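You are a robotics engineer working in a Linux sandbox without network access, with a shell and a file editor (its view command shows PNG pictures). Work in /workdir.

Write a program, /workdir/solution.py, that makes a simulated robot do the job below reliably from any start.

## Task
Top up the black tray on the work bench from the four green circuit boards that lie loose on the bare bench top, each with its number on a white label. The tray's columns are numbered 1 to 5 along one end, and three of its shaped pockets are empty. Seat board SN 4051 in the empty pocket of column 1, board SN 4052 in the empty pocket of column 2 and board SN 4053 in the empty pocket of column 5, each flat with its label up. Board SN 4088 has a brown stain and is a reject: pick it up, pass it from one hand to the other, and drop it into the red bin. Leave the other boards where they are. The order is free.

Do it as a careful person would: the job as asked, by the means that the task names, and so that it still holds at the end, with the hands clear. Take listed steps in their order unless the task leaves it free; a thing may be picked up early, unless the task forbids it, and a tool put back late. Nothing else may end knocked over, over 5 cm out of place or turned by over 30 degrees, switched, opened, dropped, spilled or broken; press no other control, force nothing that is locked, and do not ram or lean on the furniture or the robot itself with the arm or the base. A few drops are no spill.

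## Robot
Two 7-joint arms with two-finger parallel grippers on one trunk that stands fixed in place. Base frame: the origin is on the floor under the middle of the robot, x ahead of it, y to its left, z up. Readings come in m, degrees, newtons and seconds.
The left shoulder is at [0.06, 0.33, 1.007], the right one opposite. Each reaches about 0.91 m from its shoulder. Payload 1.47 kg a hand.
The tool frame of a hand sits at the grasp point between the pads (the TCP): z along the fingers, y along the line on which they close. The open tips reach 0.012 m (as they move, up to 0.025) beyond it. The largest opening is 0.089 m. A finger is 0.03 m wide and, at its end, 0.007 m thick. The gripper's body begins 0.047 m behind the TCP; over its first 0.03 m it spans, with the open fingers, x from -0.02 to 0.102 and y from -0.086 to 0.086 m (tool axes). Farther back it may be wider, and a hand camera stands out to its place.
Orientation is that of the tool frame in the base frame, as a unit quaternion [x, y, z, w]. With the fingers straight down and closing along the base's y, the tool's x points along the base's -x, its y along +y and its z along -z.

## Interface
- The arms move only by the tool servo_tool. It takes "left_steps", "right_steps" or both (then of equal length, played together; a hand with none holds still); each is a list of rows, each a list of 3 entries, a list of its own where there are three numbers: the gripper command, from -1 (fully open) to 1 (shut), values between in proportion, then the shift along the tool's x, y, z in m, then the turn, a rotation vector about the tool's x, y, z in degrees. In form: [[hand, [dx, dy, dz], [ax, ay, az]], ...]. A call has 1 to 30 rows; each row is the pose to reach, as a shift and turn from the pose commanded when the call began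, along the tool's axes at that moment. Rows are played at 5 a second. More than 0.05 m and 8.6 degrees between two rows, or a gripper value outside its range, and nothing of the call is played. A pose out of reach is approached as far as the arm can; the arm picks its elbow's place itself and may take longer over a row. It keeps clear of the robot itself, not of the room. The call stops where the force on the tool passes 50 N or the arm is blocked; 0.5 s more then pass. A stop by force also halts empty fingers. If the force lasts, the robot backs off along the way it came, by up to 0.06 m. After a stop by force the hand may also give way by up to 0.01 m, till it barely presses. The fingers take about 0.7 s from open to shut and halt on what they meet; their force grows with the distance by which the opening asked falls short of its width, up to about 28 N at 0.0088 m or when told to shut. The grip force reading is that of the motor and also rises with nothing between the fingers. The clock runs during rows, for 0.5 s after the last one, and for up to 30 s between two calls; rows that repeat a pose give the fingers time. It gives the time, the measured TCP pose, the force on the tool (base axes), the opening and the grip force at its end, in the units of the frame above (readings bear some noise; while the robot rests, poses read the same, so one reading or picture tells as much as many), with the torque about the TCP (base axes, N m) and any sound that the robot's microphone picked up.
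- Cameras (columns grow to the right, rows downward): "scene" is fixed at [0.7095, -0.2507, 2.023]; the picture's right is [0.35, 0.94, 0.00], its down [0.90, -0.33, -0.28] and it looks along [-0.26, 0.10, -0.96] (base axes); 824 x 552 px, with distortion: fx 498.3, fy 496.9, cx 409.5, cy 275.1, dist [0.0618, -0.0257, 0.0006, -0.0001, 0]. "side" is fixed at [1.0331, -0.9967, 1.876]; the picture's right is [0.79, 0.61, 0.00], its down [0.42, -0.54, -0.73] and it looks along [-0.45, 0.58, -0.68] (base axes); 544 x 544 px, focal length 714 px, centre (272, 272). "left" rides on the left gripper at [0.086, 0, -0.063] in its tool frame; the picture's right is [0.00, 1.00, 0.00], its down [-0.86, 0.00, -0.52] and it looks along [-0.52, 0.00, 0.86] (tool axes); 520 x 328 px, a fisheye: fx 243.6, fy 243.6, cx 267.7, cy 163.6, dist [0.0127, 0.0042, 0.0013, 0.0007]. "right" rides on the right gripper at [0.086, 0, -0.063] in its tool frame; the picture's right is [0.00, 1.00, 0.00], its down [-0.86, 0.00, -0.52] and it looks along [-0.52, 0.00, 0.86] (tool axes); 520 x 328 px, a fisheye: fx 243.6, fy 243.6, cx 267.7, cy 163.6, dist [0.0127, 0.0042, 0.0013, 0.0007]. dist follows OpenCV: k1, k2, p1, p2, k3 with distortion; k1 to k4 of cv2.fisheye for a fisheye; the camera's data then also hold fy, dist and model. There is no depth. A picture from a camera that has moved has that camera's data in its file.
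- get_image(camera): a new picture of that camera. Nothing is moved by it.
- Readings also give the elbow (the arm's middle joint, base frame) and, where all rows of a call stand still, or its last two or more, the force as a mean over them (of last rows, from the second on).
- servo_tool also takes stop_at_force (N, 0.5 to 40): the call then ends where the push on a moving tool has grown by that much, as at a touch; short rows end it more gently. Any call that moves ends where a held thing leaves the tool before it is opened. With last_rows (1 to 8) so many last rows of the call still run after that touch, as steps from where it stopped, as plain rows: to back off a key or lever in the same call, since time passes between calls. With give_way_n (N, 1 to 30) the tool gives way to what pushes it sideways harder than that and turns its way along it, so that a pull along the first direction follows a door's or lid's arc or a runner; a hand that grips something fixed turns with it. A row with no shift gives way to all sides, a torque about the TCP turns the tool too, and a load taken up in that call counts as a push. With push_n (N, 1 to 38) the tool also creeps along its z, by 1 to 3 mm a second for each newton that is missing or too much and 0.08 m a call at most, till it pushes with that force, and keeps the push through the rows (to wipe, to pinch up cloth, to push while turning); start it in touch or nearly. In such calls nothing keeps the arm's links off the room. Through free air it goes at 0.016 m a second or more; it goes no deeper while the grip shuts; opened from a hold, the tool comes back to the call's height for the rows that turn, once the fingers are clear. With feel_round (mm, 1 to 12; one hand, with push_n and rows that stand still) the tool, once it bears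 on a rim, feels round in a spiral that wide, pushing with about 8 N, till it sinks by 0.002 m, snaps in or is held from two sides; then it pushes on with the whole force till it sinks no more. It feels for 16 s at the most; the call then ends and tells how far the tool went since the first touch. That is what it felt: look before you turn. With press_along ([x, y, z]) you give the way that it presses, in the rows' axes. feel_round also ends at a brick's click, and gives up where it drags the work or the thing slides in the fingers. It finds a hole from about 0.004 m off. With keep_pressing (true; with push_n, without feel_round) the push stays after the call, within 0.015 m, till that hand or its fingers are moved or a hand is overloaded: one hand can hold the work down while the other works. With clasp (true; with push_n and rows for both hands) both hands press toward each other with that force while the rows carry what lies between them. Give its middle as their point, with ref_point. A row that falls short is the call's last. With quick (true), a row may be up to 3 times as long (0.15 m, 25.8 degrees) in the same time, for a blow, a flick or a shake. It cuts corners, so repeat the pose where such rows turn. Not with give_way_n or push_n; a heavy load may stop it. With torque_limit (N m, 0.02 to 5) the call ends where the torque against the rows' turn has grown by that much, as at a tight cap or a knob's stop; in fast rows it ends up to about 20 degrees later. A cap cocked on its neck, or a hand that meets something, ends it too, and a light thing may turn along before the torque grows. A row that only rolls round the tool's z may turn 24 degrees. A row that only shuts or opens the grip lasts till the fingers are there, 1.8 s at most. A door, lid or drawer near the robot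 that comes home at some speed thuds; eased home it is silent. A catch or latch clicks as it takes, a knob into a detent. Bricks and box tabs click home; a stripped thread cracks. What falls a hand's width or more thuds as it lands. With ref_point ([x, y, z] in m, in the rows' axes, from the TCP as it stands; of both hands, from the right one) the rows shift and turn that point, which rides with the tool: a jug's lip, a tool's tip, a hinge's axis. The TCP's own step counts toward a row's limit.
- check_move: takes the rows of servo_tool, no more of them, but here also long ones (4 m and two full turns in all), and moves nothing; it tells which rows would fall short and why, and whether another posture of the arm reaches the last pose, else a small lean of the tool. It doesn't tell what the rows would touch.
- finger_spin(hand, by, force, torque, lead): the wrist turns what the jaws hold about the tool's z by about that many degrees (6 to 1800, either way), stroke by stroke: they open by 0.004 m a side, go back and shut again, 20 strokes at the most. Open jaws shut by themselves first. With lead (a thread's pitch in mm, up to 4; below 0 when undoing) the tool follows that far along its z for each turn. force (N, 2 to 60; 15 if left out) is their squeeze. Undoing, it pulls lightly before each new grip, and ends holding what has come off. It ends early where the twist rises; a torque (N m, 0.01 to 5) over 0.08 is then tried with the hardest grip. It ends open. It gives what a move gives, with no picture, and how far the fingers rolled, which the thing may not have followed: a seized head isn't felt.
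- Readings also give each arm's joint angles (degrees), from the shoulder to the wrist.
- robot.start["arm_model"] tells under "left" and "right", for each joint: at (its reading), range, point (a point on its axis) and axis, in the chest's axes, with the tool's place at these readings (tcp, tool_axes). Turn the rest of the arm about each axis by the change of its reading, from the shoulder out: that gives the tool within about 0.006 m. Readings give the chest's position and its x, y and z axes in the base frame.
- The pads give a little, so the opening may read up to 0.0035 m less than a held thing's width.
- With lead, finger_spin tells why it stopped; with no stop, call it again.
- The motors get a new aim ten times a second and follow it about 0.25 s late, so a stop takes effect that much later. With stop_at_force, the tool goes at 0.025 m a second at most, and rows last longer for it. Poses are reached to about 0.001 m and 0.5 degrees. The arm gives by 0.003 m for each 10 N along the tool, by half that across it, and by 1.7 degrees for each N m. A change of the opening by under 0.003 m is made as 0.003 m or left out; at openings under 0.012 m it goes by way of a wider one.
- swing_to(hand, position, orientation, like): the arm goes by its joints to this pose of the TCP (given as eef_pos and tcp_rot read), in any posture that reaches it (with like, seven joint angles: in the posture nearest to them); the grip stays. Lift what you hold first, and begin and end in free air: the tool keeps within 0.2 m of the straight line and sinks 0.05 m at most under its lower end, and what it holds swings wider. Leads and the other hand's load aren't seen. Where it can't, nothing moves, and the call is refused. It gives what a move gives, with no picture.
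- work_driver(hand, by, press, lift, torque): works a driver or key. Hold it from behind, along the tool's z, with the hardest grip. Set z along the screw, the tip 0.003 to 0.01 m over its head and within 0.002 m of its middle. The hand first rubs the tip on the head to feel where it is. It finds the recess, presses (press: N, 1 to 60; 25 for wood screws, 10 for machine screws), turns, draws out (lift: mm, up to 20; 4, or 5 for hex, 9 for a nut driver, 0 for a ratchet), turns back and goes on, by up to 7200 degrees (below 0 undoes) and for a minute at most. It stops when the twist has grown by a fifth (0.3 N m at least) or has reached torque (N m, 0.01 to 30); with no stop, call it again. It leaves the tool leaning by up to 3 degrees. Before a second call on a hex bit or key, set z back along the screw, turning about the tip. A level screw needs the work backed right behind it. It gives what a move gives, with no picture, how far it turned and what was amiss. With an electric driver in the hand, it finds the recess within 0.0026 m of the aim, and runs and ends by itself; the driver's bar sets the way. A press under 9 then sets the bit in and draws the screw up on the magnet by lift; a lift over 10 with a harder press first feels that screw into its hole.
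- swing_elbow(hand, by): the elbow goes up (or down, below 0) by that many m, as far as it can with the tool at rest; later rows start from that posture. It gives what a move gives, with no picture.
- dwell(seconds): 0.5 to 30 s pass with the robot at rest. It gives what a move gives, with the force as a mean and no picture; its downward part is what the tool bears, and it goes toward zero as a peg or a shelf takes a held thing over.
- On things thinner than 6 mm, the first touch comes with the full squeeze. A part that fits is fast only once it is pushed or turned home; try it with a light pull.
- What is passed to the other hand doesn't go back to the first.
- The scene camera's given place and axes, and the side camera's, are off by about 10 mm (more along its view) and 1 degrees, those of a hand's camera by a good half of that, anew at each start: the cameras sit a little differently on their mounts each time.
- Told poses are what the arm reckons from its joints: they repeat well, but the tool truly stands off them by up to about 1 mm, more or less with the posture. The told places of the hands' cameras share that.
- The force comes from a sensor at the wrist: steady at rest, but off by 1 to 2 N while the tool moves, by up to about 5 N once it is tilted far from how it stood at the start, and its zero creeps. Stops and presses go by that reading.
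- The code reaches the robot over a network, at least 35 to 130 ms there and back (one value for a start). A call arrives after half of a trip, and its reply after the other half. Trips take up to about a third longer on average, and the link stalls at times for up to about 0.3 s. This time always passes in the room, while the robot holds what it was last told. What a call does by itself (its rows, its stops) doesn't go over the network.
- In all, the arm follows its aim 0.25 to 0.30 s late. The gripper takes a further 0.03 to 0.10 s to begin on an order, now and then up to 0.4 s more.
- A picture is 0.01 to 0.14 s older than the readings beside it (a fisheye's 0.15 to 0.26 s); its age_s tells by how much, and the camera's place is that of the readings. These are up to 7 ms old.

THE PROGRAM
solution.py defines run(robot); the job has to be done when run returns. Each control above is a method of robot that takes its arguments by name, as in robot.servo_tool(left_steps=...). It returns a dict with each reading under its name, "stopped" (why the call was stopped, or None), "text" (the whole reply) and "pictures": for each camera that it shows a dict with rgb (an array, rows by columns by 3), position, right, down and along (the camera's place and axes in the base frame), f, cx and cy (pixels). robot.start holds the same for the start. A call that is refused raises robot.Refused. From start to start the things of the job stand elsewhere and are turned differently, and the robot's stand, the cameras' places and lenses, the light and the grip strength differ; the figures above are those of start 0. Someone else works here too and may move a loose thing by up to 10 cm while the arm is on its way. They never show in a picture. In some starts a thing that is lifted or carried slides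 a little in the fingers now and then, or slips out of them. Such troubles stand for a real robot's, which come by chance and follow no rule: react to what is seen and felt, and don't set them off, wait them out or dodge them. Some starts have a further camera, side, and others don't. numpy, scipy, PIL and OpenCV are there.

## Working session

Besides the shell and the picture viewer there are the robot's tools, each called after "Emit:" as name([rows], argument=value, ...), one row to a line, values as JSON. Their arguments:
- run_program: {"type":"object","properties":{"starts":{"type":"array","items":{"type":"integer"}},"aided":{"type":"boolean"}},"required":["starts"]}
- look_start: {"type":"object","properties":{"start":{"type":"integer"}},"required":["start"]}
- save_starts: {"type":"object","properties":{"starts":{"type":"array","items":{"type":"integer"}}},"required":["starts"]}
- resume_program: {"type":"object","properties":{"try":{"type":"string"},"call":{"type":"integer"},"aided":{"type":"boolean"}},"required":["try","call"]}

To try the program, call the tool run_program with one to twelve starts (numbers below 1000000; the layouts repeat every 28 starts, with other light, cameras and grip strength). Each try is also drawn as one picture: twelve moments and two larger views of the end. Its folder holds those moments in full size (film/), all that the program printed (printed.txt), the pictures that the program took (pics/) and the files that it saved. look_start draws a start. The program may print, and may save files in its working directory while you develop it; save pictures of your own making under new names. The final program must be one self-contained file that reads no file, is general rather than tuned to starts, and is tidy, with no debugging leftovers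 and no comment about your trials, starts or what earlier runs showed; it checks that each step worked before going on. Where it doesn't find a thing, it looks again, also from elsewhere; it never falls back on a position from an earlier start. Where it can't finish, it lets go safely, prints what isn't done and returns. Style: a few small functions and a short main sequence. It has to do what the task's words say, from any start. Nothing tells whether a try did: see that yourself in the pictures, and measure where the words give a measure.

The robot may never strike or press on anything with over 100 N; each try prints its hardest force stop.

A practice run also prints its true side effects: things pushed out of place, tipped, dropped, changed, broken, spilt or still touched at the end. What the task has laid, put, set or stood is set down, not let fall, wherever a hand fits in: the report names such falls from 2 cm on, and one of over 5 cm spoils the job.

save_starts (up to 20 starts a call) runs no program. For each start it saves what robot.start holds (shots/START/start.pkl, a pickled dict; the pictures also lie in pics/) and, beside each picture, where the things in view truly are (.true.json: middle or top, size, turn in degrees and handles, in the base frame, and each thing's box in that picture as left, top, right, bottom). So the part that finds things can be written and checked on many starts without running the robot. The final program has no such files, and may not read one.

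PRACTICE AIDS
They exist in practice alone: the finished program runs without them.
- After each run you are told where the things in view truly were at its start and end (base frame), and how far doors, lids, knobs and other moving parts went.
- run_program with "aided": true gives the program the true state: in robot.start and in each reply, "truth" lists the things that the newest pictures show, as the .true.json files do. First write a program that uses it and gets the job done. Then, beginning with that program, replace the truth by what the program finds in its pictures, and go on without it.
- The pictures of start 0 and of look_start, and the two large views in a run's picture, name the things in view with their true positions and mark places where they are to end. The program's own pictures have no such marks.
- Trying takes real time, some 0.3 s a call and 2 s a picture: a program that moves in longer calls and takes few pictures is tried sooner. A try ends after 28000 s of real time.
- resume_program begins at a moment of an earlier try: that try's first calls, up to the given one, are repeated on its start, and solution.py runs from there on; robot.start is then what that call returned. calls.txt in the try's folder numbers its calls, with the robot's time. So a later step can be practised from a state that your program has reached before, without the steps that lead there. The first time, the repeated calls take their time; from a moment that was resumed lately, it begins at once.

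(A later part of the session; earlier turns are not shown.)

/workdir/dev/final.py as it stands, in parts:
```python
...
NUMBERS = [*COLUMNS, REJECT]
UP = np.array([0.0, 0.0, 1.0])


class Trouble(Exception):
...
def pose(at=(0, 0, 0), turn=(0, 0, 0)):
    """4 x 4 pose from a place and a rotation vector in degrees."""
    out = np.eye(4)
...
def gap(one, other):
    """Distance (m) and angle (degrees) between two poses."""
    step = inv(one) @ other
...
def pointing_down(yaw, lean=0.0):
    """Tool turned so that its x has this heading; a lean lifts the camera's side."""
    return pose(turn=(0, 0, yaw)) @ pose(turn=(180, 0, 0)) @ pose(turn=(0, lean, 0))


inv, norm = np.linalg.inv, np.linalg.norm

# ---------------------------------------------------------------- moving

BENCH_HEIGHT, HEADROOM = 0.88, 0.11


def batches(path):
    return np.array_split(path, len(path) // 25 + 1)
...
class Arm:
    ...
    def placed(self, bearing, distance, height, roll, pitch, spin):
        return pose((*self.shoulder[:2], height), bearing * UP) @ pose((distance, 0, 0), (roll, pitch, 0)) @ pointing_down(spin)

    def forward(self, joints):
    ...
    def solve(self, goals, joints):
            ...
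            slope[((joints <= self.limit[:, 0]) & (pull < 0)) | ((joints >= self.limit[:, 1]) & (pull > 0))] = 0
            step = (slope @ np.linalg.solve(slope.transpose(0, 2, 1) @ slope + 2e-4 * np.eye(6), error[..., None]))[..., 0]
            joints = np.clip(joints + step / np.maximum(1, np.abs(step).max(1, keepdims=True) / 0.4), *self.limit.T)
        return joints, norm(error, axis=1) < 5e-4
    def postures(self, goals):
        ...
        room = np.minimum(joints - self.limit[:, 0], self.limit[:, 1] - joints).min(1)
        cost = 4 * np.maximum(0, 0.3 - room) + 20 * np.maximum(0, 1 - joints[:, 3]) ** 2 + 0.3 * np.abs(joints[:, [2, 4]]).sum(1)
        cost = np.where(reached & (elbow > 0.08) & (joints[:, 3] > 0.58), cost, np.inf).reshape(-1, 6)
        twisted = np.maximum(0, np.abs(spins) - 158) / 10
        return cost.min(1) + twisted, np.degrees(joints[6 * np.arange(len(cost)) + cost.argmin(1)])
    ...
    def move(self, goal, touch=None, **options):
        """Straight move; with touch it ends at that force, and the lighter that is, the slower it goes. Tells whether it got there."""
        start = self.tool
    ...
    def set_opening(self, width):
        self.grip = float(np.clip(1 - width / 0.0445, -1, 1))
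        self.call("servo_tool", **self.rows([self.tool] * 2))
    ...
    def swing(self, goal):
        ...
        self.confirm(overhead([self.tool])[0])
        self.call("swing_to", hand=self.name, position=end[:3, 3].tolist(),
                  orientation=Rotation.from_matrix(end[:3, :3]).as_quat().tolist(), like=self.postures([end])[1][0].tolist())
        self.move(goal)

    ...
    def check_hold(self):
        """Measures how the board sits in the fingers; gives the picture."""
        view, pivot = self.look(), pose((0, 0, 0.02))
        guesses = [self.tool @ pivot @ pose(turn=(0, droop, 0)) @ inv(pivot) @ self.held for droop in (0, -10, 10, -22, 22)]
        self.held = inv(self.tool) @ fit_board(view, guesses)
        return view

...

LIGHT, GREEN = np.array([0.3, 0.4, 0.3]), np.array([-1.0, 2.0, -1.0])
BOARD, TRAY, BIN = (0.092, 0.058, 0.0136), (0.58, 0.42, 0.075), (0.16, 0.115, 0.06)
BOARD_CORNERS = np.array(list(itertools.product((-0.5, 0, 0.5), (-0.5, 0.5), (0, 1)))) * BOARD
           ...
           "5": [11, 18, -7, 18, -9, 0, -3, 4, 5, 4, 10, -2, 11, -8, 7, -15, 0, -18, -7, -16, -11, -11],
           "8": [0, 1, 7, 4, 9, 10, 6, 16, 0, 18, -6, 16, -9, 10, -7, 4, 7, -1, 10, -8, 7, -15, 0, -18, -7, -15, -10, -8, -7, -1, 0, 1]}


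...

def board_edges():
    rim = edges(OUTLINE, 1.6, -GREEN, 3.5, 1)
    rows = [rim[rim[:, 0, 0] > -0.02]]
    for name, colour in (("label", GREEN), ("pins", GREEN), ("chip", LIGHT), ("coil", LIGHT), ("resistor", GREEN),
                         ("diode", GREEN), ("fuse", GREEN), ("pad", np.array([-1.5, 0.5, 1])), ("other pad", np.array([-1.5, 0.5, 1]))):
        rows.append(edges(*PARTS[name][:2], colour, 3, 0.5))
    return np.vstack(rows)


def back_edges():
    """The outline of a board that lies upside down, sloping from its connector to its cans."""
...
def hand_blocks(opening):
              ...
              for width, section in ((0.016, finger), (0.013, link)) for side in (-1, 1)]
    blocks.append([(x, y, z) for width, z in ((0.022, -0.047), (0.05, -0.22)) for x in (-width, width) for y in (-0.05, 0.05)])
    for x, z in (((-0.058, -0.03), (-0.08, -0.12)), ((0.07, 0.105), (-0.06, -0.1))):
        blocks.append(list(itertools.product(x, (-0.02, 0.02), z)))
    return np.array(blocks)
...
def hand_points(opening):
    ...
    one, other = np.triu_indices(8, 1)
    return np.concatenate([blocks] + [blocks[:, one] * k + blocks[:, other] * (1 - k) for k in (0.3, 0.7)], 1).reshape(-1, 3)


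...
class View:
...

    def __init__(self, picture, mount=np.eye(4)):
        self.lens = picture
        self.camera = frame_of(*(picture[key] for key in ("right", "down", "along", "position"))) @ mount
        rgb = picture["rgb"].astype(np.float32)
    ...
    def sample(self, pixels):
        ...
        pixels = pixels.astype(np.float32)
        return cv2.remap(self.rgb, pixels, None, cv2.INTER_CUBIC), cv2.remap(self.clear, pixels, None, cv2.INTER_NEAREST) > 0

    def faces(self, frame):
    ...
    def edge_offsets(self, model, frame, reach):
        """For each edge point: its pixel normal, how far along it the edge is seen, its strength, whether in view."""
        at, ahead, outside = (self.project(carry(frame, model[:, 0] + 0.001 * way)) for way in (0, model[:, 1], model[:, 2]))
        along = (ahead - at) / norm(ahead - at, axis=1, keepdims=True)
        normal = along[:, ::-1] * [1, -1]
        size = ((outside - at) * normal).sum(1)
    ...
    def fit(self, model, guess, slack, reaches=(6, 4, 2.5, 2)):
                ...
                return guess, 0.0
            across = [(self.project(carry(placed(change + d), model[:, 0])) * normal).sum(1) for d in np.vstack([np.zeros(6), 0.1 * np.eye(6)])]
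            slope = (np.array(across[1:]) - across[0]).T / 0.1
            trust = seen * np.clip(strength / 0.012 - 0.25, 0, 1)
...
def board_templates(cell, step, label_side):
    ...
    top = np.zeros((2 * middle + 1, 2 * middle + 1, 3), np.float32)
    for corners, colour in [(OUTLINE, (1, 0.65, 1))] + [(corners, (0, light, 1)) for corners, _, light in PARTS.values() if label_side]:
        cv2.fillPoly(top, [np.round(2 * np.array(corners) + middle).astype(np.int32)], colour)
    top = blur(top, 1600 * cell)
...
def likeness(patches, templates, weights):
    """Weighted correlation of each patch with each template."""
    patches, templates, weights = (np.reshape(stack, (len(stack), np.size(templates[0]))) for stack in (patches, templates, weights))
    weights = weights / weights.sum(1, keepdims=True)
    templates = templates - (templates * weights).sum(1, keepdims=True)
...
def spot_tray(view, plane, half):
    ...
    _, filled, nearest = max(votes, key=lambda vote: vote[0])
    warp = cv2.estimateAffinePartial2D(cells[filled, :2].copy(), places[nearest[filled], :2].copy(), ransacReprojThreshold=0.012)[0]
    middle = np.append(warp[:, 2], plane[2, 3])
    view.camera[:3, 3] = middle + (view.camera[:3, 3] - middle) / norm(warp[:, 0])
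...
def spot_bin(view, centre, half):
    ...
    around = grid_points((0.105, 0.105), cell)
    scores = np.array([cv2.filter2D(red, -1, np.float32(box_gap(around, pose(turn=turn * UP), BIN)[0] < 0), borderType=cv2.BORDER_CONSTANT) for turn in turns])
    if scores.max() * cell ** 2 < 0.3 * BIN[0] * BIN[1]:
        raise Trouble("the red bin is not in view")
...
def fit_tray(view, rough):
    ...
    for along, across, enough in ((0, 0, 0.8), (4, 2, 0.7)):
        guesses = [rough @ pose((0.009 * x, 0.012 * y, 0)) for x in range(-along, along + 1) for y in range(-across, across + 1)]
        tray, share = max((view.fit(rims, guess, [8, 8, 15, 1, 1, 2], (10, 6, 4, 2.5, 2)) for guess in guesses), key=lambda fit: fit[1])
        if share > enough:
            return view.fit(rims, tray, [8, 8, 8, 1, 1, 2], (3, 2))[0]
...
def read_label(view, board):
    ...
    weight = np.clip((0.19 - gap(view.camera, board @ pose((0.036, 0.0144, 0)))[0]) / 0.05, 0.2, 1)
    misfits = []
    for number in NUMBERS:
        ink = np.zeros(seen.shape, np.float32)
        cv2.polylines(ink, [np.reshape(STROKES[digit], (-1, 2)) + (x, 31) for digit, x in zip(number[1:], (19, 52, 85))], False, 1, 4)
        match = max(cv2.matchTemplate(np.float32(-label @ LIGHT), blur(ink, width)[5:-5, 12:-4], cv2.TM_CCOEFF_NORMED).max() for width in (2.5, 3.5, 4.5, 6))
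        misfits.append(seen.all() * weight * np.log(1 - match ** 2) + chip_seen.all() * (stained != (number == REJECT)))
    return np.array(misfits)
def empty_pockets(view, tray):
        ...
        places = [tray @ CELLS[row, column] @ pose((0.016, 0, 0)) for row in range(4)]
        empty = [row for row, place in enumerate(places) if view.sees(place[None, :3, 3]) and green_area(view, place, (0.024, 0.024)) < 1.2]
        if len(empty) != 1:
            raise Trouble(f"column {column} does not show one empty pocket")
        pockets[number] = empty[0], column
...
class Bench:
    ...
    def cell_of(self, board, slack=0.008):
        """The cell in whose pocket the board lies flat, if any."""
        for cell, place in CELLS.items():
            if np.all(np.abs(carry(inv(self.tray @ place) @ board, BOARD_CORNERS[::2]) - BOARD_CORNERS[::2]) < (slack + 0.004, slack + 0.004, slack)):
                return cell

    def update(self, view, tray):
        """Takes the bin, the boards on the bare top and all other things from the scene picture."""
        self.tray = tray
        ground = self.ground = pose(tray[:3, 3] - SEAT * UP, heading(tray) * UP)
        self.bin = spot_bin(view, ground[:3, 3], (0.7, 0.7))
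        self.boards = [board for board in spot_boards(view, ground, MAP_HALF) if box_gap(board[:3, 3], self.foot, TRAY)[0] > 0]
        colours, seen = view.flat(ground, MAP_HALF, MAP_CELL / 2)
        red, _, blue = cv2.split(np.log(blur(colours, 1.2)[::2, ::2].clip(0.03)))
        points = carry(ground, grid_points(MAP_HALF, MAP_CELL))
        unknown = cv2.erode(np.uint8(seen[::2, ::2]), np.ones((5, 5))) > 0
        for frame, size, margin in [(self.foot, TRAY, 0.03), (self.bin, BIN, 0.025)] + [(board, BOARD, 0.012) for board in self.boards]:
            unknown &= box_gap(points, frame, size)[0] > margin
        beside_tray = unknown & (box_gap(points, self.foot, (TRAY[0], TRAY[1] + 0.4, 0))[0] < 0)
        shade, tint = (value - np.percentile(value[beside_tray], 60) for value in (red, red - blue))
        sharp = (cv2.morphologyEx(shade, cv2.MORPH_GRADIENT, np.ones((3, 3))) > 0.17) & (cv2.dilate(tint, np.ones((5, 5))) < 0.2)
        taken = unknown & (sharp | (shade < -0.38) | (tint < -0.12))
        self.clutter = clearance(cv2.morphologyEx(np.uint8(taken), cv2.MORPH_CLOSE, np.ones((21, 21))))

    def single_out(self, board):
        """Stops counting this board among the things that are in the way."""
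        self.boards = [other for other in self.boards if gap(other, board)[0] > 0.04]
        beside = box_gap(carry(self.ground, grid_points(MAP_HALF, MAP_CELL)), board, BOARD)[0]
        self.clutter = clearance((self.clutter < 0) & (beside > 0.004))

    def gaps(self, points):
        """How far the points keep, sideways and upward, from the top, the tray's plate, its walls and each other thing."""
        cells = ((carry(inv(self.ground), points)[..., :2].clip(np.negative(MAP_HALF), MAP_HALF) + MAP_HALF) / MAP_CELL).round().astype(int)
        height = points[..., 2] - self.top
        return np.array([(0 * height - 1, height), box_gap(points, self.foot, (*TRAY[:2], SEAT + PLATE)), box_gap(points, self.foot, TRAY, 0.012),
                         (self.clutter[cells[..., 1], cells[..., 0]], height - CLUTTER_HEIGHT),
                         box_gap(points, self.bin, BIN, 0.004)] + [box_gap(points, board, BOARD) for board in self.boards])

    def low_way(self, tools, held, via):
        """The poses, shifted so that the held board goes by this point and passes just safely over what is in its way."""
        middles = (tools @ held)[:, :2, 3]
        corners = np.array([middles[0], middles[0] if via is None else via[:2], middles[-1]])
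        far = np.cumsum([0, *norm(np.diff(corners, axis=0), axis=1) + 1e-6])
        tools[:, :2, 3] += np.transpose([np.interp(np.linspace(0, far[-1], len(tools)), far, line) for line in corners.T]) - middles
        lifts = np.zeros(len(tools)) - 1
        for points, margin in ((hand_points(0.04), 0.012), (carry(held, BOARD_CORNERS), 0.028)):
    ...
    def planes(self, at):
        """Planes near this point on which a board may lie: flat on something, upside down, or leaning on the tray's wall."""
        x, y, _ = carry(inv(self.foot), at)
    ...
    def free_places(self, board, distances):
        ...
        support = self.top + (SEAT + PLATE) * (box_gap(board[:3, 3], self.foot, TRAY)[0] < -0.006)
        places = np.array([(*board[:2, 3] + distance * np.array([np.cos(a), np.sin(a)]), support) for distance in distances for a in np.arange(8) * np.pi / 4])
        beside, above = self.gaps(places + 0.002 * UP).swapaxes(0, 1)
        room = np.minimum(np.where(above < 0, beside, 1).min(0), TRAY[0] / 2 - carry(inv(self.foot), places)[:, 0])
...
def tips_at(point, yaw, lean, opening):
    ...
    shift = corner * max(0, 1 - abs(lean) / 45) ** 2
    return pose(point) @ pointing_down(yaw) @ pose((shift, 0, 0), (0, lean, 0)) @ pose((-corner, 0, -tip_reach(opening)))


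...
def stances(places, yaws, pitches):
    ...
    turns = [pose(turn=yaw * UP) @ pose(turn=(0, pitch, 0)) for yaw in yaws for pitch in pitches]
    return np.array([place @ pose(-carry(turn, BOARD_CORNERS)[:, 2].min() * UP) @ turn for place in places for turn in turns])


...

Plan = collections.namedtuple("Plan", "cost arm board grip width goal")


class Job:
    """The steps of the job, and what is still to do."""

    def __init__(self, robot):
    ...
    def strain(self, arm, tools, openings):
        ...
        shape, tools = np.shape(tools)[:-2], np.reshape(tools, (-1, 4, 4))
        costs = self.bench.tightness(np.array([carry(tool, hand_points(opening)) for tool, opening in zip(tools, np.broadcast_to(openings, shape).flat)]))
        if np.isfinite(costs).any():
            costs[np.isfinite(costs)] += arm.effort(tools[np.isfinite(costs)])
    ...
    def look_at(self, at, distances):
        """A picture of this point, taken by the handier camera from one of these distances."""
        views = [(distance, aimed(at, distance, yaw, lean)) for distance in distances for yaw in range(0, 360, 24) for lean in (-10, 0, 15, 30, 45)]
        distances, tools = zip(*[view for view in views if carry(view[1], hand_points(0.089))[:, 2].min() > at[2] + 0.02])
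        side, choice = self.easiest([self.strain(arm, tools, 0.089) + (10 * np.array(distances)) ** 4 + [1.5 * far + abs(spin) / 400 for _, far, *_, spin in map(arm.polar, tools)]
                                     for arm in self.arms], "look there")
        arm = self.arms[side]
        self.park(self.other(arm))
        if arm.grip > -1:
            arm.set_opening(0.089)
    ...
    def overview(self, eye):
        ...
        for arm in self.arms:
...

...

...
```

```bash
cd /workdir/dev; mkdir -p old7; cp p?.py old7/; python t_plan.py > /tmp/plan_before.txt
python - <<'E'
from ed import Ed
e=Ed('p0.py')
e.s='''"""Tops up the tray: seats three circuit boards in their pockets, and hands the reject over and into the red bin.

The scene camera gives a rough map of the bench. A hand's camera then finds each board, reads its label and guides
the grip and the seating. Each step is checked; after any setback the bench is surveyed anew.
Lengths are in metres and angles in degrees, unless it says otherwise. A pose is a 4 x 4 matrix.
"""
'''+e.s
e.rep('''UP = np.array([0.0, 0.0, 1.0])
''','''UP = np.array([0.0, 0.0, 1.0])
inv, norm = np.linalg.inv, np.linalg.norm
''').rep('''inv, norm = np.linalg.inv, np.linalg.norm

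''' if False else '''pose(turn=(0, lean, 0))


inv, norm = np.linalg.inv, np.linalg.norm
''','''pose(turn=(0, lean, 0))
''').rep('"""4 x 4 pose from a place and a rotation vector in degrees."""','"""Pose from a place and a rotation vector."""').rep('"""Distance (m) and angle (degrees) between two poses."""','"""Distance and angle between two poses."""').save()

Ed('p1.py').rep('''
# ---------------------------------------------------------------- moving

BENCH_HEIGHT, HEADROOM = 0.88, 0.11
''','''

# ---------------------------------------------------------------- moving

BENCH_HEIGHT, HEADROOM, OPEN = 0.88, 0.11, 0.089
''').rep('''        return pose((*self.shoulder[:2], height), bearing * UP) @ pose((distance, 0, 0), (roll, pitch, 0)) @ pointing_down(spin)
''','''        pivot = pose((*self.shoulder[:2], height), bearing * UP)
        return pivot @ pose((distance, 0, 0), (roll, pitch, 0)) @ pointing_down(spin)
''').rep('''            step = (slope @ np.linalg.solve(slope.transpose(0, 2, 1) @ slope + 2e-4 * np.eye(6), error[..., None]))[..., 0]
''','''            damped = slope.transpose(0, 2, 1) @ slope + 2e-4 * np.eye(6)
            step = (slope @ np.linalg.solve(damped, error[..., None]))[..., 0]
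''').rep('''        cost = 4 * np.maximum(0, 0.3 - room) + 20 * np.maximum(0, 1 - joints[:, 3]) ** 2 + 0.3 * np.abs(joints[:, [2, 4]]).sum(1)
        cost = np.where(reached & (elbow > 0.08) & (joints[:, 3] > 0.58), cost, np.inf).reshape(-1, 6)
''','''        bend, swivel = joints[:, 3], np.abs(joints[:, [2, 4]]).sum(1)
        cost = 4 * np.maximum(0, 0.3 - room) + 20 * np.maximum(0, 1 - bend) ** 2 + 0.3 * swivel
        cost = np.where(reached & (elbow > 0.08) & (bend > 0.58), cost, np.inf).reshape(-1, 6)
''').rep('''"""Straight move; with touch it ends at that force, and the lighter that is, the slower it goes. Tells whether it got there."""''',
'''"""Straight move, which with touch is slow and ends at that force; tells whether it got there."""''').rep('''        self.call("swing_to", hand=self.name, position=end[:3, 3].tolist(),
                  orientation=Rotation.from_matrix(end[:3, :3]).as_quat().tolist(), like=self.postures([end])[1][0].tolist())
''','''        self.call("swing_to", hand=self.name, position=end[:3, 3].tolist(), like=self.postures([end])[1][0].tolist(),
                  orientation=Rotation.from_matrix(end[:3, :3]).as_quat().tolist())
''').rep('''        view, pivot = self.look(), pose((0, 0, 0.02))
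        guesses = [self.tool @ pivot @ pose(turn=(0, droop, 0)) @ inv(pivot) @ self.held for droop in (0, -10, 10, -22, 22)]
        self.held = inv(self.tool) @ fit_board(view, guesses)
''','''        view = self.look()
        droops = [pose(0.02 * UP, (0, droop, 0)) @ pose(-0.02 * UP) for droop in (0, -10, 10, -22, 22)]
        self.held = inv(self.tool) @ fit_board(view, [self.tool @ droop @ self.held for droop in droops])
''').rep('1 - width / 0.0445','1 - 2 * width / OPEN').save()

e=Ed('p2.py')
e.s='\n'+e.s
e.rep('''           "8": [0, 1, 7, 4, 9, 10, 6, 16, 0, 18, -6, 16, -9, 10, -7, 4, 7, -1, 10, -8, 7, -15, 0, -18, -7, -15, -10, -8, -7, -1, 0, 1]}''',
'''           "8": [0, 1, 7, 4, 9, 10, 6, 16, 0, 18, -6, 16, -9, 10, -7, 4,
                 7, -1, 10, -8, 7, -15, 0, -18, -7, -15, -10, -8, -7, -1, 0, 1]}''')
e.span('def board_edges','def back_edges','''def board_edges():
    rim = edges(OUTLINE, 1.6, -GREEN, 3.5, 1)
    colours = {**dict.fromkeys(("label", "pins", "resistor", "diode", "fuse"), GREEN),
               **dict.fromkeys(("chip", "coil"), LIGHT), **dict.fromkeys(("pad", "other pad"), -GOLD)}
    parts = [edges(*PARTS[name][:2], colour, 3, 0.5) for name, colour in colours.items()]
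    return np.vstack([rim[rim[:, 0, 0] > -0.02], *parts])


''').rep('LIGHT, GREEN = np.array([0.3, 0.4, 0.3]), np.array([-1.0, 2.0, -1.0])','LIGHT, GREEN, GOLD = np.array([(0.3, 0.4, 0.3), (-1, 2, -1), (1.5, -0.5, -1)])')
e.rep('''    blocks.append([(x, y, z) for width, z in ((0.022, -0.047), (0.05, -0.22)) for x in (-width, width) for y in (-0.05, 0.05)])
''','''    blocks.append([(x, y, z) for width, z in ((0.022, -0.047), (0.05, -0.22))
                   for x in (-width, width) for y in (-0.05, 0.05)])
''').rep('''    return np.concatenate([blocks] + [blocks[:, one] * k + blocks[:, other] * (1 - k) for k in (0.3, 0.7)], 1).reshape(-1, 3)
''','''    between = [blocks[:, one] * k + blocks[:, other] * (1 - k) for k in (0.3, 0.7)]
    return np.concatenate([blocks, *between], 1).reshape(-1, 3)
''').rep('''        return cv2.remap(self.rgb, pixels, None, cv2.INTER_CUBIC), cv2.remap(self.clear, pixels, None, cv2.INTER_NEAREST) > 0
''','''        seen = cv2.remap(self.clear, pixels, None, cv2.INTER_NEAREST) > 0
        return cv2.remap(self.rgb, pixels, None, cv2.INTER_CUBIC), seen
''').rep('''        at, ahead, outside = (self.project(carry(frame, model[:, 0] + 0.001 * way)) for way in (0, model[:, 1], model[:, 2]))
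''','''        at, ahead, outside = (self.project(carry(frame, model[:, 0] + 0.001 * way))
                              for way in (0, model[:, 1], model[:, 2]))
''').rep('''            across = [(self.project(carry(placed(change + d), model[:, 0])) * normal).sum(1) for d in np.vstack([np.zeros(6), 0.1 * np.eye(6)])]
''','''            across = [(self.project(carry(placed(change + nudge), model[:, 0])) * normal).sum(1)
                      for nudge in np.vstack([np.zeros(6), 0.1 * np.eye(6)])]
''').rep('''    def __init__(self, picture, mount=np.eye(4)):''','''    def __init__(self, picture):''').rep('''"along", "position"))) @ mount''','''"along", "position")))''')
e.rep('''BOARD, TRAY, BIN = ''','''BOARD, TRAY, BIN = ''')
e.save()

e=Ed('p3.py'); e.s='\n'+e.s
e.rep('''    for corners, colour in [(OUTLINE, (1, 0.65, 1))] + [(corners, (0, light, 1)) for corners, _, light in PARTS.values() if label_side]:
''','''    parts = [(corners, (0, light, 1)) for corners, _, light in PARTS.values() if label_side]
    for corners, colour in [(OUTLINE, (1, 0.65, 1)), *parts]:
''').rep('''    patches, templates, weights = (np.reshape(stack, (len(stack), np.size(templates[0]))) for stack in (patches, templates, weights))
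''','''    size = np.size(templates[0])
    patches, templates, weights = (np.reshape(stack, (len(stack), size)) for stack in (patches, templates, weights))
''').rep('''    warp = cv2.estimateAffinePartial2D(cells[filled, :2].copy(), places[nearest[filled], :2].copy(), ransacReprojThreshold=0.012)[0]
''','''    warp, _ = cv2.estimateAffinePartial2D(cells[filled, :2].copy(), places[nearest[filled], :2].copy(),
                                          ransacReprojThreshold=0.012)
''').rep('''    scores = np.array([cv2.filter2D(red, -1, np.float32(box_gap(around, pose(turn=turn * UP), BIN)[0] < 0), borderType=cv2.BORDER_CONSTANT) for turn in turns])
''','''    shapes = [np.float32(box_gap(around, pose(turn=turn * UP), BIN)[0] < 0) for turn in turns]
    scores = np.array([cv2.filter2D(red, -1, shape, borderType=cv2.BORDER_CONSTANT) for shape in shapes])
''').rep('''        guesses = [rough @ pose((0.009 * x, 0.012 * y, 0)) for x in range(-along, along + 1) for y in range(-across, across + 1)]
        tray, share = max((view.fit(rims, guess, [8, 8, 15, 1, 1, 2], (10, 6, 4, 2.5, 2)) for guess in guesses), key=lambda fit: fit[1])
''','''        tray, share = best_of(view.fit(rims, rough @ pose((0.009 * x, 0.012 * y, 0)), [8, 8, 15, 1, 1, 2], (10, 6, 4, 2.5, 2))
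                              for x in range(-along, along + 1) for y in range(-across, across + 1))
''' if False else '''        shifts = [(0.009 * x, 0.012 * y, 0) for x in range(-along, along + 1) for y in range(-across, across + 1)]
        fits = [view.fit(rims, rough @ pose(shift), [8, 8, 15, 1, 1, 2], (10, 6, 4, 2.5, 2)) for shift in shifts]
        tray, share = max(fits, key=lambda fit: fit[1])
''').rep('''        cv2.polylines(ink, [np.reshape(STROKES[digit], (-1, 2)) + (x, 31) for digit, x in zip(number[1:], (19, 52, 85))], False, 1, 4)
        match = max(cv2.matchTemplate(np.float32(-label @ LIGHT), blur(ink, width)[5:-5, 12:-4], cv2.TM_CCOEFF_NORMED).max() for width in (2.5, 3.5, 4.5, 6))
''','''        strokes = [np.reshape(STROKES[digit], (-1, 2)) + (x, 31) for digit, x in zip(number[1:], (19, 52, 85))]
        cv2.polylines(ink, strokes, False, 1, 4)
        match = max(cv2.matchTemplate(dark, blur(ink, width)[5:-5, 12:-4], cv2.TM_CCOEFF_NORMED).max()
                    for width in (2.5, 3.5, 4.5, 6))
''').rep('''    misfits = []
''','''    dark, misfits = np.float32(-label @ LIGHT), []
''').rep('''        empty = [row for row, place in enumerate(places) if view.sees(place[None, :3, 3]) and green_area(view, place, (0.024, 0.024)) < 1.2]
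''','''        empty = [row for row, place in enumerate(places)
                 if view.sees(place[None, :3, 3]) and green_area(view, place, (0.024, 0.024)) < 1.2]
''').save()

Ed('p4.py').rep('''        for cell, place in CELLS.items():
            if np.all(np.abs(carry(inv(self.tray @ place) @ board, BOARD_CORNERS[::2]) - BOARD_CORNERS[::2]) < (slack + 0.004, slack + 0.004, slack)):
                return cell
''','''        for cell, place in CELLS.items():
            off = carry(inv(self.tray @ place) @ board, BOARD_CORNERS[::2]) - BOARD_CORNERS[::2]
            if np.all(np.abs(off) < (slack + 0.004, slack + 0.004, slack)):
                return cell
        return None
''').span('    def update(','    def single_out','''    def update(self, view, tray):
        """Takes the bin, the boards on the bare top and all other things from a picture of the whole bench."""
        self.tray = tray
        self.ground = pose(tray[:3, 3] - SEAT * UP, heading(tray) * UP)
        self.bin = spot_bin(view, self.ground[:3, 3], (0.7, 0.7))
        self.boards = [board for board in spot_boards(view, self.ground, MAP_HALF)
                       if box_gap(board[:3, 3], self.foot, TRAY)[0] > 0]
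        self.clutter = clearance(self.other_things(view))

    def other_things(self, view):
        """Map of where the top looks neither bare nor shaded, the known things aside."""
        colours, seen = view.flat(self.ground, MAP_HALF, MAP_CELL / 2)
        red, _, blue = cv2.split(np.log(blur(colours, 1.2)[::2, ::2].clip(0.03)))
        points = carry(self.ground, grid_points(MAP_HALF, MAP_CELL))
        unknown = cv2.erode(np.uint8(seen[::2, ::2]), np.ones((5, 5))) > 0
        boards = [(board, BOARD, 0.012) for board in self.boards]
        for frame, size, margin in [(self.foot, TRAY, 0.03), (self.bin, BIN, 0.025), *boards]:
            unknown &= box_gap(points, frame, size)[0] > margin
        beside_tray = unknown & (box_gap(points, self.foot, (TRAY[0], TRAY[1] + 0.4, 0))[0] < 0)
        shade, tint = (value - np.percentile(value[beside_tray], 60) for value in (red, red - blue))
        sharp = cv2.morphologyEx(shade, cv2.MORPH_GRADIENT, np.ones((3, 3))) > 0.17
        taken = unknown & (sharp & (cv2.dilate(tint, np.ones((5, 5))) < 0.2) | (shade < -0.38) | (tint < -0.12))
        return cv2.morphologyEx(np.uint8(taken), cv2.MORPH_CLOSE, np.ones((21, 21)))

''').span('    def gaps(','    def low_way','''    def gaps(self, points):
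        """How far the points keep, sideways and upward, from the top, the tray's plate and walls, and each thing."""
        on_map = carry(inv(self.ground), points)[..., :2].clip(np.negative(MAP_HALF), MAP_HALF)
        cells = ((on_map + MAP_HALF) / MAP_CELL).round().astype(int)
        height = points[..., 2] - self.top
        return np.array([(0 * height - 1, height),
                         box_gap(points, self.foot, (*TRAY[:2], SEAT + PLATE)),
                         box_gap(points, self.foot, TRAY, 0.012),
                         (self.clutter[cells[..., 1], cells[..., 0]], height - CLUTTER_HEIGHT),
                         box_gap(points, self.bin, BIN, 0.004),
                         *[box_gap(points, board, BOARD) for board in self.boards]])

''').rep('"""The poses, shifted so that the held board goes by this point and passes just safely over what is in its way."""','"""The poses, shifted so that the held board goes by this point and just safely over what is in its way."""'
).rep('''        tools[:, :2, 3] += np.transpose([np.interp(np.linspace(0, far[-1], len(tools)), far, line) for line in corners.T]) - middles
''','''        way = [np.interp(np.linspace(0, far[-1], len(tools)), far, line) for line in corners.T]
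        tools[:, :2, 3] += np.transpose(way) - middles
''').rep('''"""Planes near this point on which a board may lie: flat on something, upside down, or leaning on the tray's wall."""''','''"""Planes near this point on which a board may lie: flat, upside down, or leaning on the tray's wall."""'''
).rep('''        places = np.array([(*board[:2, 3] + distance * np.array([np.cos(a), np.sin(a)]), support) for distance in distances for a in np.arange(8) * np.pi / 4])
''','''        places = np.array([(x, y, support) for distance in distances for x, y in disc(*board[:2, 3], distance)])
''').rep('''    return pose(point) @ pointing_down(yaw) @ pose((shift, 0, 0), (0, lean, 0)) @ pose((-corner, 0, -tip_reach(opening)))
''','''    tips = pose(point) @ pointing_down(yaw) @ pose((shift, 0, 0), (0, lean, 0))
    return tips @ pose((-corner, 0, -tip_reach(opening)))
''').rep('''    return np.array([place @ pose(-carry(turn, BOARD_CORNERS)[:, 2].min() * UP) @ turn for place in places for turn in turns])
''','''    standing = [pose(-carry(turn, BOARD_CORNERS)[:, 2].min() * UP) @ turn for turn in turns]
    return np.array([place @ stance for place in places for stance in standing])
''').save()

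e=Ed('p5.py')
e.rep('''        costs = self.bench.tightness(np.array([carry(tool, hand_points(opening)) for tool, opening in zip(tools, np.broadcast_to(openings, shape).flat)]))
''','''        hands = [carry(tool, hand_points(width)) for tool, width in zip(tools, np.broadcast_to(openings, shape).flat)]
        costs = self.bench.tightness(np.array(hands))
''').span('        views = [(distance, aimed','        arm = self.arms[side]\n        self.park(self.other(arm))\n        if arm.grip','''        views = [(distance, aimed(at, distance, yaw, lean))
                 for distance in distances for yaw in range(0, 360, 24) for lean in (-10, 0, 15, 30, 45)]
        distances, tools = zip(*[view for view in views if carry(view[1], hand_points(OPEN))[:, 2].min() > at[2] + 0.02])
        costs = [self.strain(arm, tools, OPEN) + (10 * np.array(distances)) ** 4
                 + [1.5 * far + abs(spin) / 400 for _, far, *_, spin in map(arm.polar, tools)] for arm in self.arms]
        side, choice = self.easiest(costs, "look there")
''').rep('''"""A picture of the whole bench, by this arm's camera or else the scene camera, and roughly where it shows the tray."""''','''"""A picture of the whole bench, by this arm's camera or else the scene camera, and the tray's rough pose."""'''
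).span('        seen = sorted((board','        self.places = [at for','''        seen = sorted((board[:3, 3] for board in bench.boards),
                      key=lambda at: box_gap(at, bench.foot, TRAY)[0] + self.chance.uniform(0, 0.02 * self.setbacks))
        elsewhere = carry(tray, [(x, y, 0) for x, y in SEARCH_PATTERN])
''').rep('''Plan = collections.namedtuple("Plan", "cost arm board grip width goal")
''','''Plan = collections.namedtuple("Plan", "cost arm board grip width goal")

# Where on and round the tray to look for a board that the overview does not show.
SEARCH_PATTERN = [(0.12, -0.1), (0.12, 0.1), (0.16, -0.3), (-0.05, 0.3),
                  (0.16, -0.55), (-0.05, 0.1), (0.16, 0.3), (-0.15, 0.45)]
''').rep('''        goals = stances(places, 90 * (taker is self.arms[0]) - 90 * (taker is self.arms[1]) + np.arange(-60, 61, 20), (-25, -45))
''','''        goals = stances(places, (90 if taker.name == "left" else -90) + np.arange(-60, 61, 20), (-25, -45))
''').rep('''            return stances([place for place, _ in self.bench.free_places(board, (0.04, 0.1))[:3]] or [board], range(0, 360, 30), (-70, 70)), 0
''','''            places = [place for place, _ in self.bench.free_places(board, (0.04, 0.1))[:3]]
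            return stances(places or [board], range(0, 360, 30), (-70, 70)), 0
''').rep('''        starts = self.strain(arm, poses[:, None] @ grips, widths + 0.016) + self.bench.blindness(poses, grips) + costs + extra[:, None]
        good = np.argsort(starts.min(0))[:12 if number == REJECT else None]
        if not np.isfinite(starts).any():
            return Plan(np.inf, arm, *[None] * 4)
        goals, costs = self.goals(arm, board, number)
        ends = self.strain(arm, goals @ grips[good, None], widths[good, None] + 0.01) + self.bench.blindness(goals, grips[good]).T + costs
        totals = starts[:, good, None] + ends
''','''        starts = self.strain(arm, poses[:, None] @ grips, widths + 0.016) + self.bench.blindness(poses, grips)
        starts += costs + extra[:, None]
        if not np.isfinite(starts).any():
            return Plan(np.inf, arm, *[None] * 4)
        good = np.argsort(starts.min(0))[:12 if number == REJECT else None]
        goals, costs = self.goals(arm, board, number)
        ends = self.strain(arm, goals @ grips[good, None], widths[good, None] + 0.01) + costs
        totals = starts[:, good, None] + ends + self.bench.blindness(goals, grips[good]).T
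''').rep('"""Slides the board to the goal under a finger tip, if that costs less than it is worth; tells whether it did."""','"""Slides the board to the goal under a finger tip, if that is worth its cost; tells whether it did."""'
).rep('''        arm.travel(goal @ inv(arm.held), carry(tray, carry(inv(tray), (arm.tool @ arm.held)[:3, 3]).clip((0, -0.13, 0), (0.168, 0.13, 0))))
''','''        entry = carry(inv(tray), (arm.tool @ arm.held)[:3, 3]).clip((0, -0.13, 0), (0.168, 0.13, 0))
        arm.travel(goal @ inv(arm.held), carry(tray, entry))
''').rep('''            return tools[self.easiest(self.strain(arm, tools, 0.068) + costs + [gap(arm.tool, tool)[1] / 90 for tool in tools], "reach the bin")]
''','''            costs = costs + self.strain(arm, tools, 0.068) + [gap(arm.tool, tool)[1] / 90 for tool in tools]
            return tools[self.easiest(costs, "reach the bin")]
''')
e.s=e.s.replace('0.089','OPEN')
e.save()
E
sed -i "s/v=View(p,rd\['mount'\]);/v=View(p); v.camera=v.camera@rd['mount'];/" t_ls.py
sh mk.sh; awk 'length>120{print FILENAME":"FNR": "$0}' p?.py;  python t_plan.py > /tmp/plan_after.txt; diff <(sed 's/ [0-9]*s$//' /tmp/plan_before.txt) <(sed 's/ [0-9]*s$//' /tmp/plan_after.txt) && echo same; grep -n -B3 -A2 '^# ------' final.py | head -70
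```

```text
1225 final.py
p5.py:49:         distances, tools = zip(*[view for view in views if carry(view[1], hand_points(OPEN))[:, 2].min() > at[2] + 0.02])
same
23-    """A step did not work."""
24-
25-
26:# ---------------------------------------------------------------- poses
27-
28-def pose(at=(0, 0, 0), turn=(0, 0, 0)):
--
68-    return pose(turn=(0, 0, yaw)) @ pose(turn=(180, 0, 0)) @ pose(turn=(0, lean, 0))
69-
70-
71:# ---------------------------------------------------------------- moving
72-
73-BENCH_HEIGHT, HEADROOM, OPEN = 0.88, 0.11, 0.089
--
280-        return view
281-
282-
283:# ---------------------------------------------------------------- shapes
284-
285-LIGHT, GREEN, GOLD = np.array([(0.3, 0.4, 0.3), (-1, 2, -1), (1.5, -0.5, -1)])
--
419-BOARD_EDGES, BACK_EDGES, TRAY_EDGES = board_edges(), back_edges(), tray_edges()
420-
421-
422:# ---------------------------------------------------------------- seeing
423-
424-class View:
--
678-    return pockets
679-
680-
681:# ---------------------------------------------------------------- the bench
682-
683-CLUTTER_HEIGHT, MAP_CELL, MAP_HALF = 0.1, 0.004, (0.52, 0.96)
--
823-        return inside > 3 and around - inside < 1
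824-
825-
826:# ---------------------------------------------------------------- grips
827-
828-def tips_at(point, yaw, lean, opening):
--
855-EDGE_GRIP = pose((0.012 + tip_reach(BOARD[1]), 0, 0.001)) @ pointing_down(180, 90)
856-
857-
858:# ---------------------------------------------------------------- the job
859-
860-Plan = collections.namedtuple("Plan", "cost arm board grip width goal")
```

```bash
cd /workdir/dev; python - <<'E'
from ed import Ed
Ed('p5.py').rep('''        distances, tools = zip(*[view for view in views if carry(view[1], hand_points(OPEN))[:, 2].min() > at[2] + 0.02])
''','''        distances, tools = zip(*[(distance, tool) for distance, tool in views
                                 if carry(tool, hand_points(OPEN))[:, 2].min() > at[2] + 0.02])
''').save()
E
sed -i "s/s.todo = {'4053', '4051', '4088'}/s.todo = set(RESUME_TODO)/; s/^BLIND = False/BLIND, RESUME_TODO = False, ['4053']/" w.py; sh mk.sh
cat > t_eq.py <<'E'
from t_s2 import *
old={}
for k in range(6): exec(open(f'/workdir/dev/old7/p{k}.py').read(),old)
print(np.abs(old['BOARD_EDGES'].sum(0)-BOARD_EDGES.sum(0)).max())
L=log('021_start202'); n=0
for e in L:
    if e[0]=='scene':
        a,b=old['Bench'](),Bench(); va,vb=old['View'](e[2]),View(e[2]); P=pose((.55,0,.911))
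        ta,tb=old['spot_tray'](va,P,(.6,.95)),spot_tray(vb,P,(.6,.95)); a.update(va,ta); b.update(vb,tb)
        print('scene',np.abs(ta-tb).max(),np.abs(a.clutter-b.clutter).max(),np.abs(a.bin-b.bin).max(),len(a.boards),len(b.boards))
    elif e[0]=='check_hold' and n<6:
        n+=1; v=viewof(e); B=toolof(e[3],e[1])@e[3]['held']
        print('hold',np.abs(old['match_board'](v,B)[0]-match_board(v,B)[0]).max(),np.abs(old['read_label'](v,B)-read_label(v,B)).max())
E
python t_eq.py; python - <<'E'
import ast,re
src=open('/workdir/dev/final.py').read(); t=ast.parse(src)
names=[n.name for n in ast.walk(t) if isinstance(n,(ast.FunctionDef,ast.ClassDef))]+[x.id for n in t.body if isinstance(n,ast.Assign) for x in ast.walk(n.targets[0]) if isinstance(x,ast.Name)]
print([n for n in names if len(re.findall(r'\b'+n+r'\b',src))<2])
print(sorted([(n.end_lineno-n.lineno+1,n.name) for n in ast.walk(t) if isinstance(n,ast.FunctionDef)])[-10:])
E
```

```text
1226 final.py
3.552713678800501e-14
scene 0.0 0.0 0.0 4 4
hold 8.222502539956267e-13 0.0
scene 0.0 0.0 0.0 3 3
hold 7.899583764903184e-14 0.0
scene 0.0 0.0 0.0 3 3
hold 4.621494159584572e-13 0.0
scene 0.0 0.0 0.0 3 3
hold 1.887309752923727e-13 0.0
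scene 0.0 0.0 0.0 3 3
hold 2.1151830287280404e-13 0.0
hold 4.670742959067553e-14 0.0
scene 0.0 0.0 0.0 2 2
scene 0.0 0.0 0.0 2 2
scene 0.0 0.0 0.0 2 2
['run']
[(17, 'discard'), (17, 'slide'), (18, 'hand_over'), (19, 'spot_tray'), (21, 'spot_boards'), (21, 'survey'), (21, 'travel'), (23, 'fit'), (23, 'handle'), (30, 'seat')]
```

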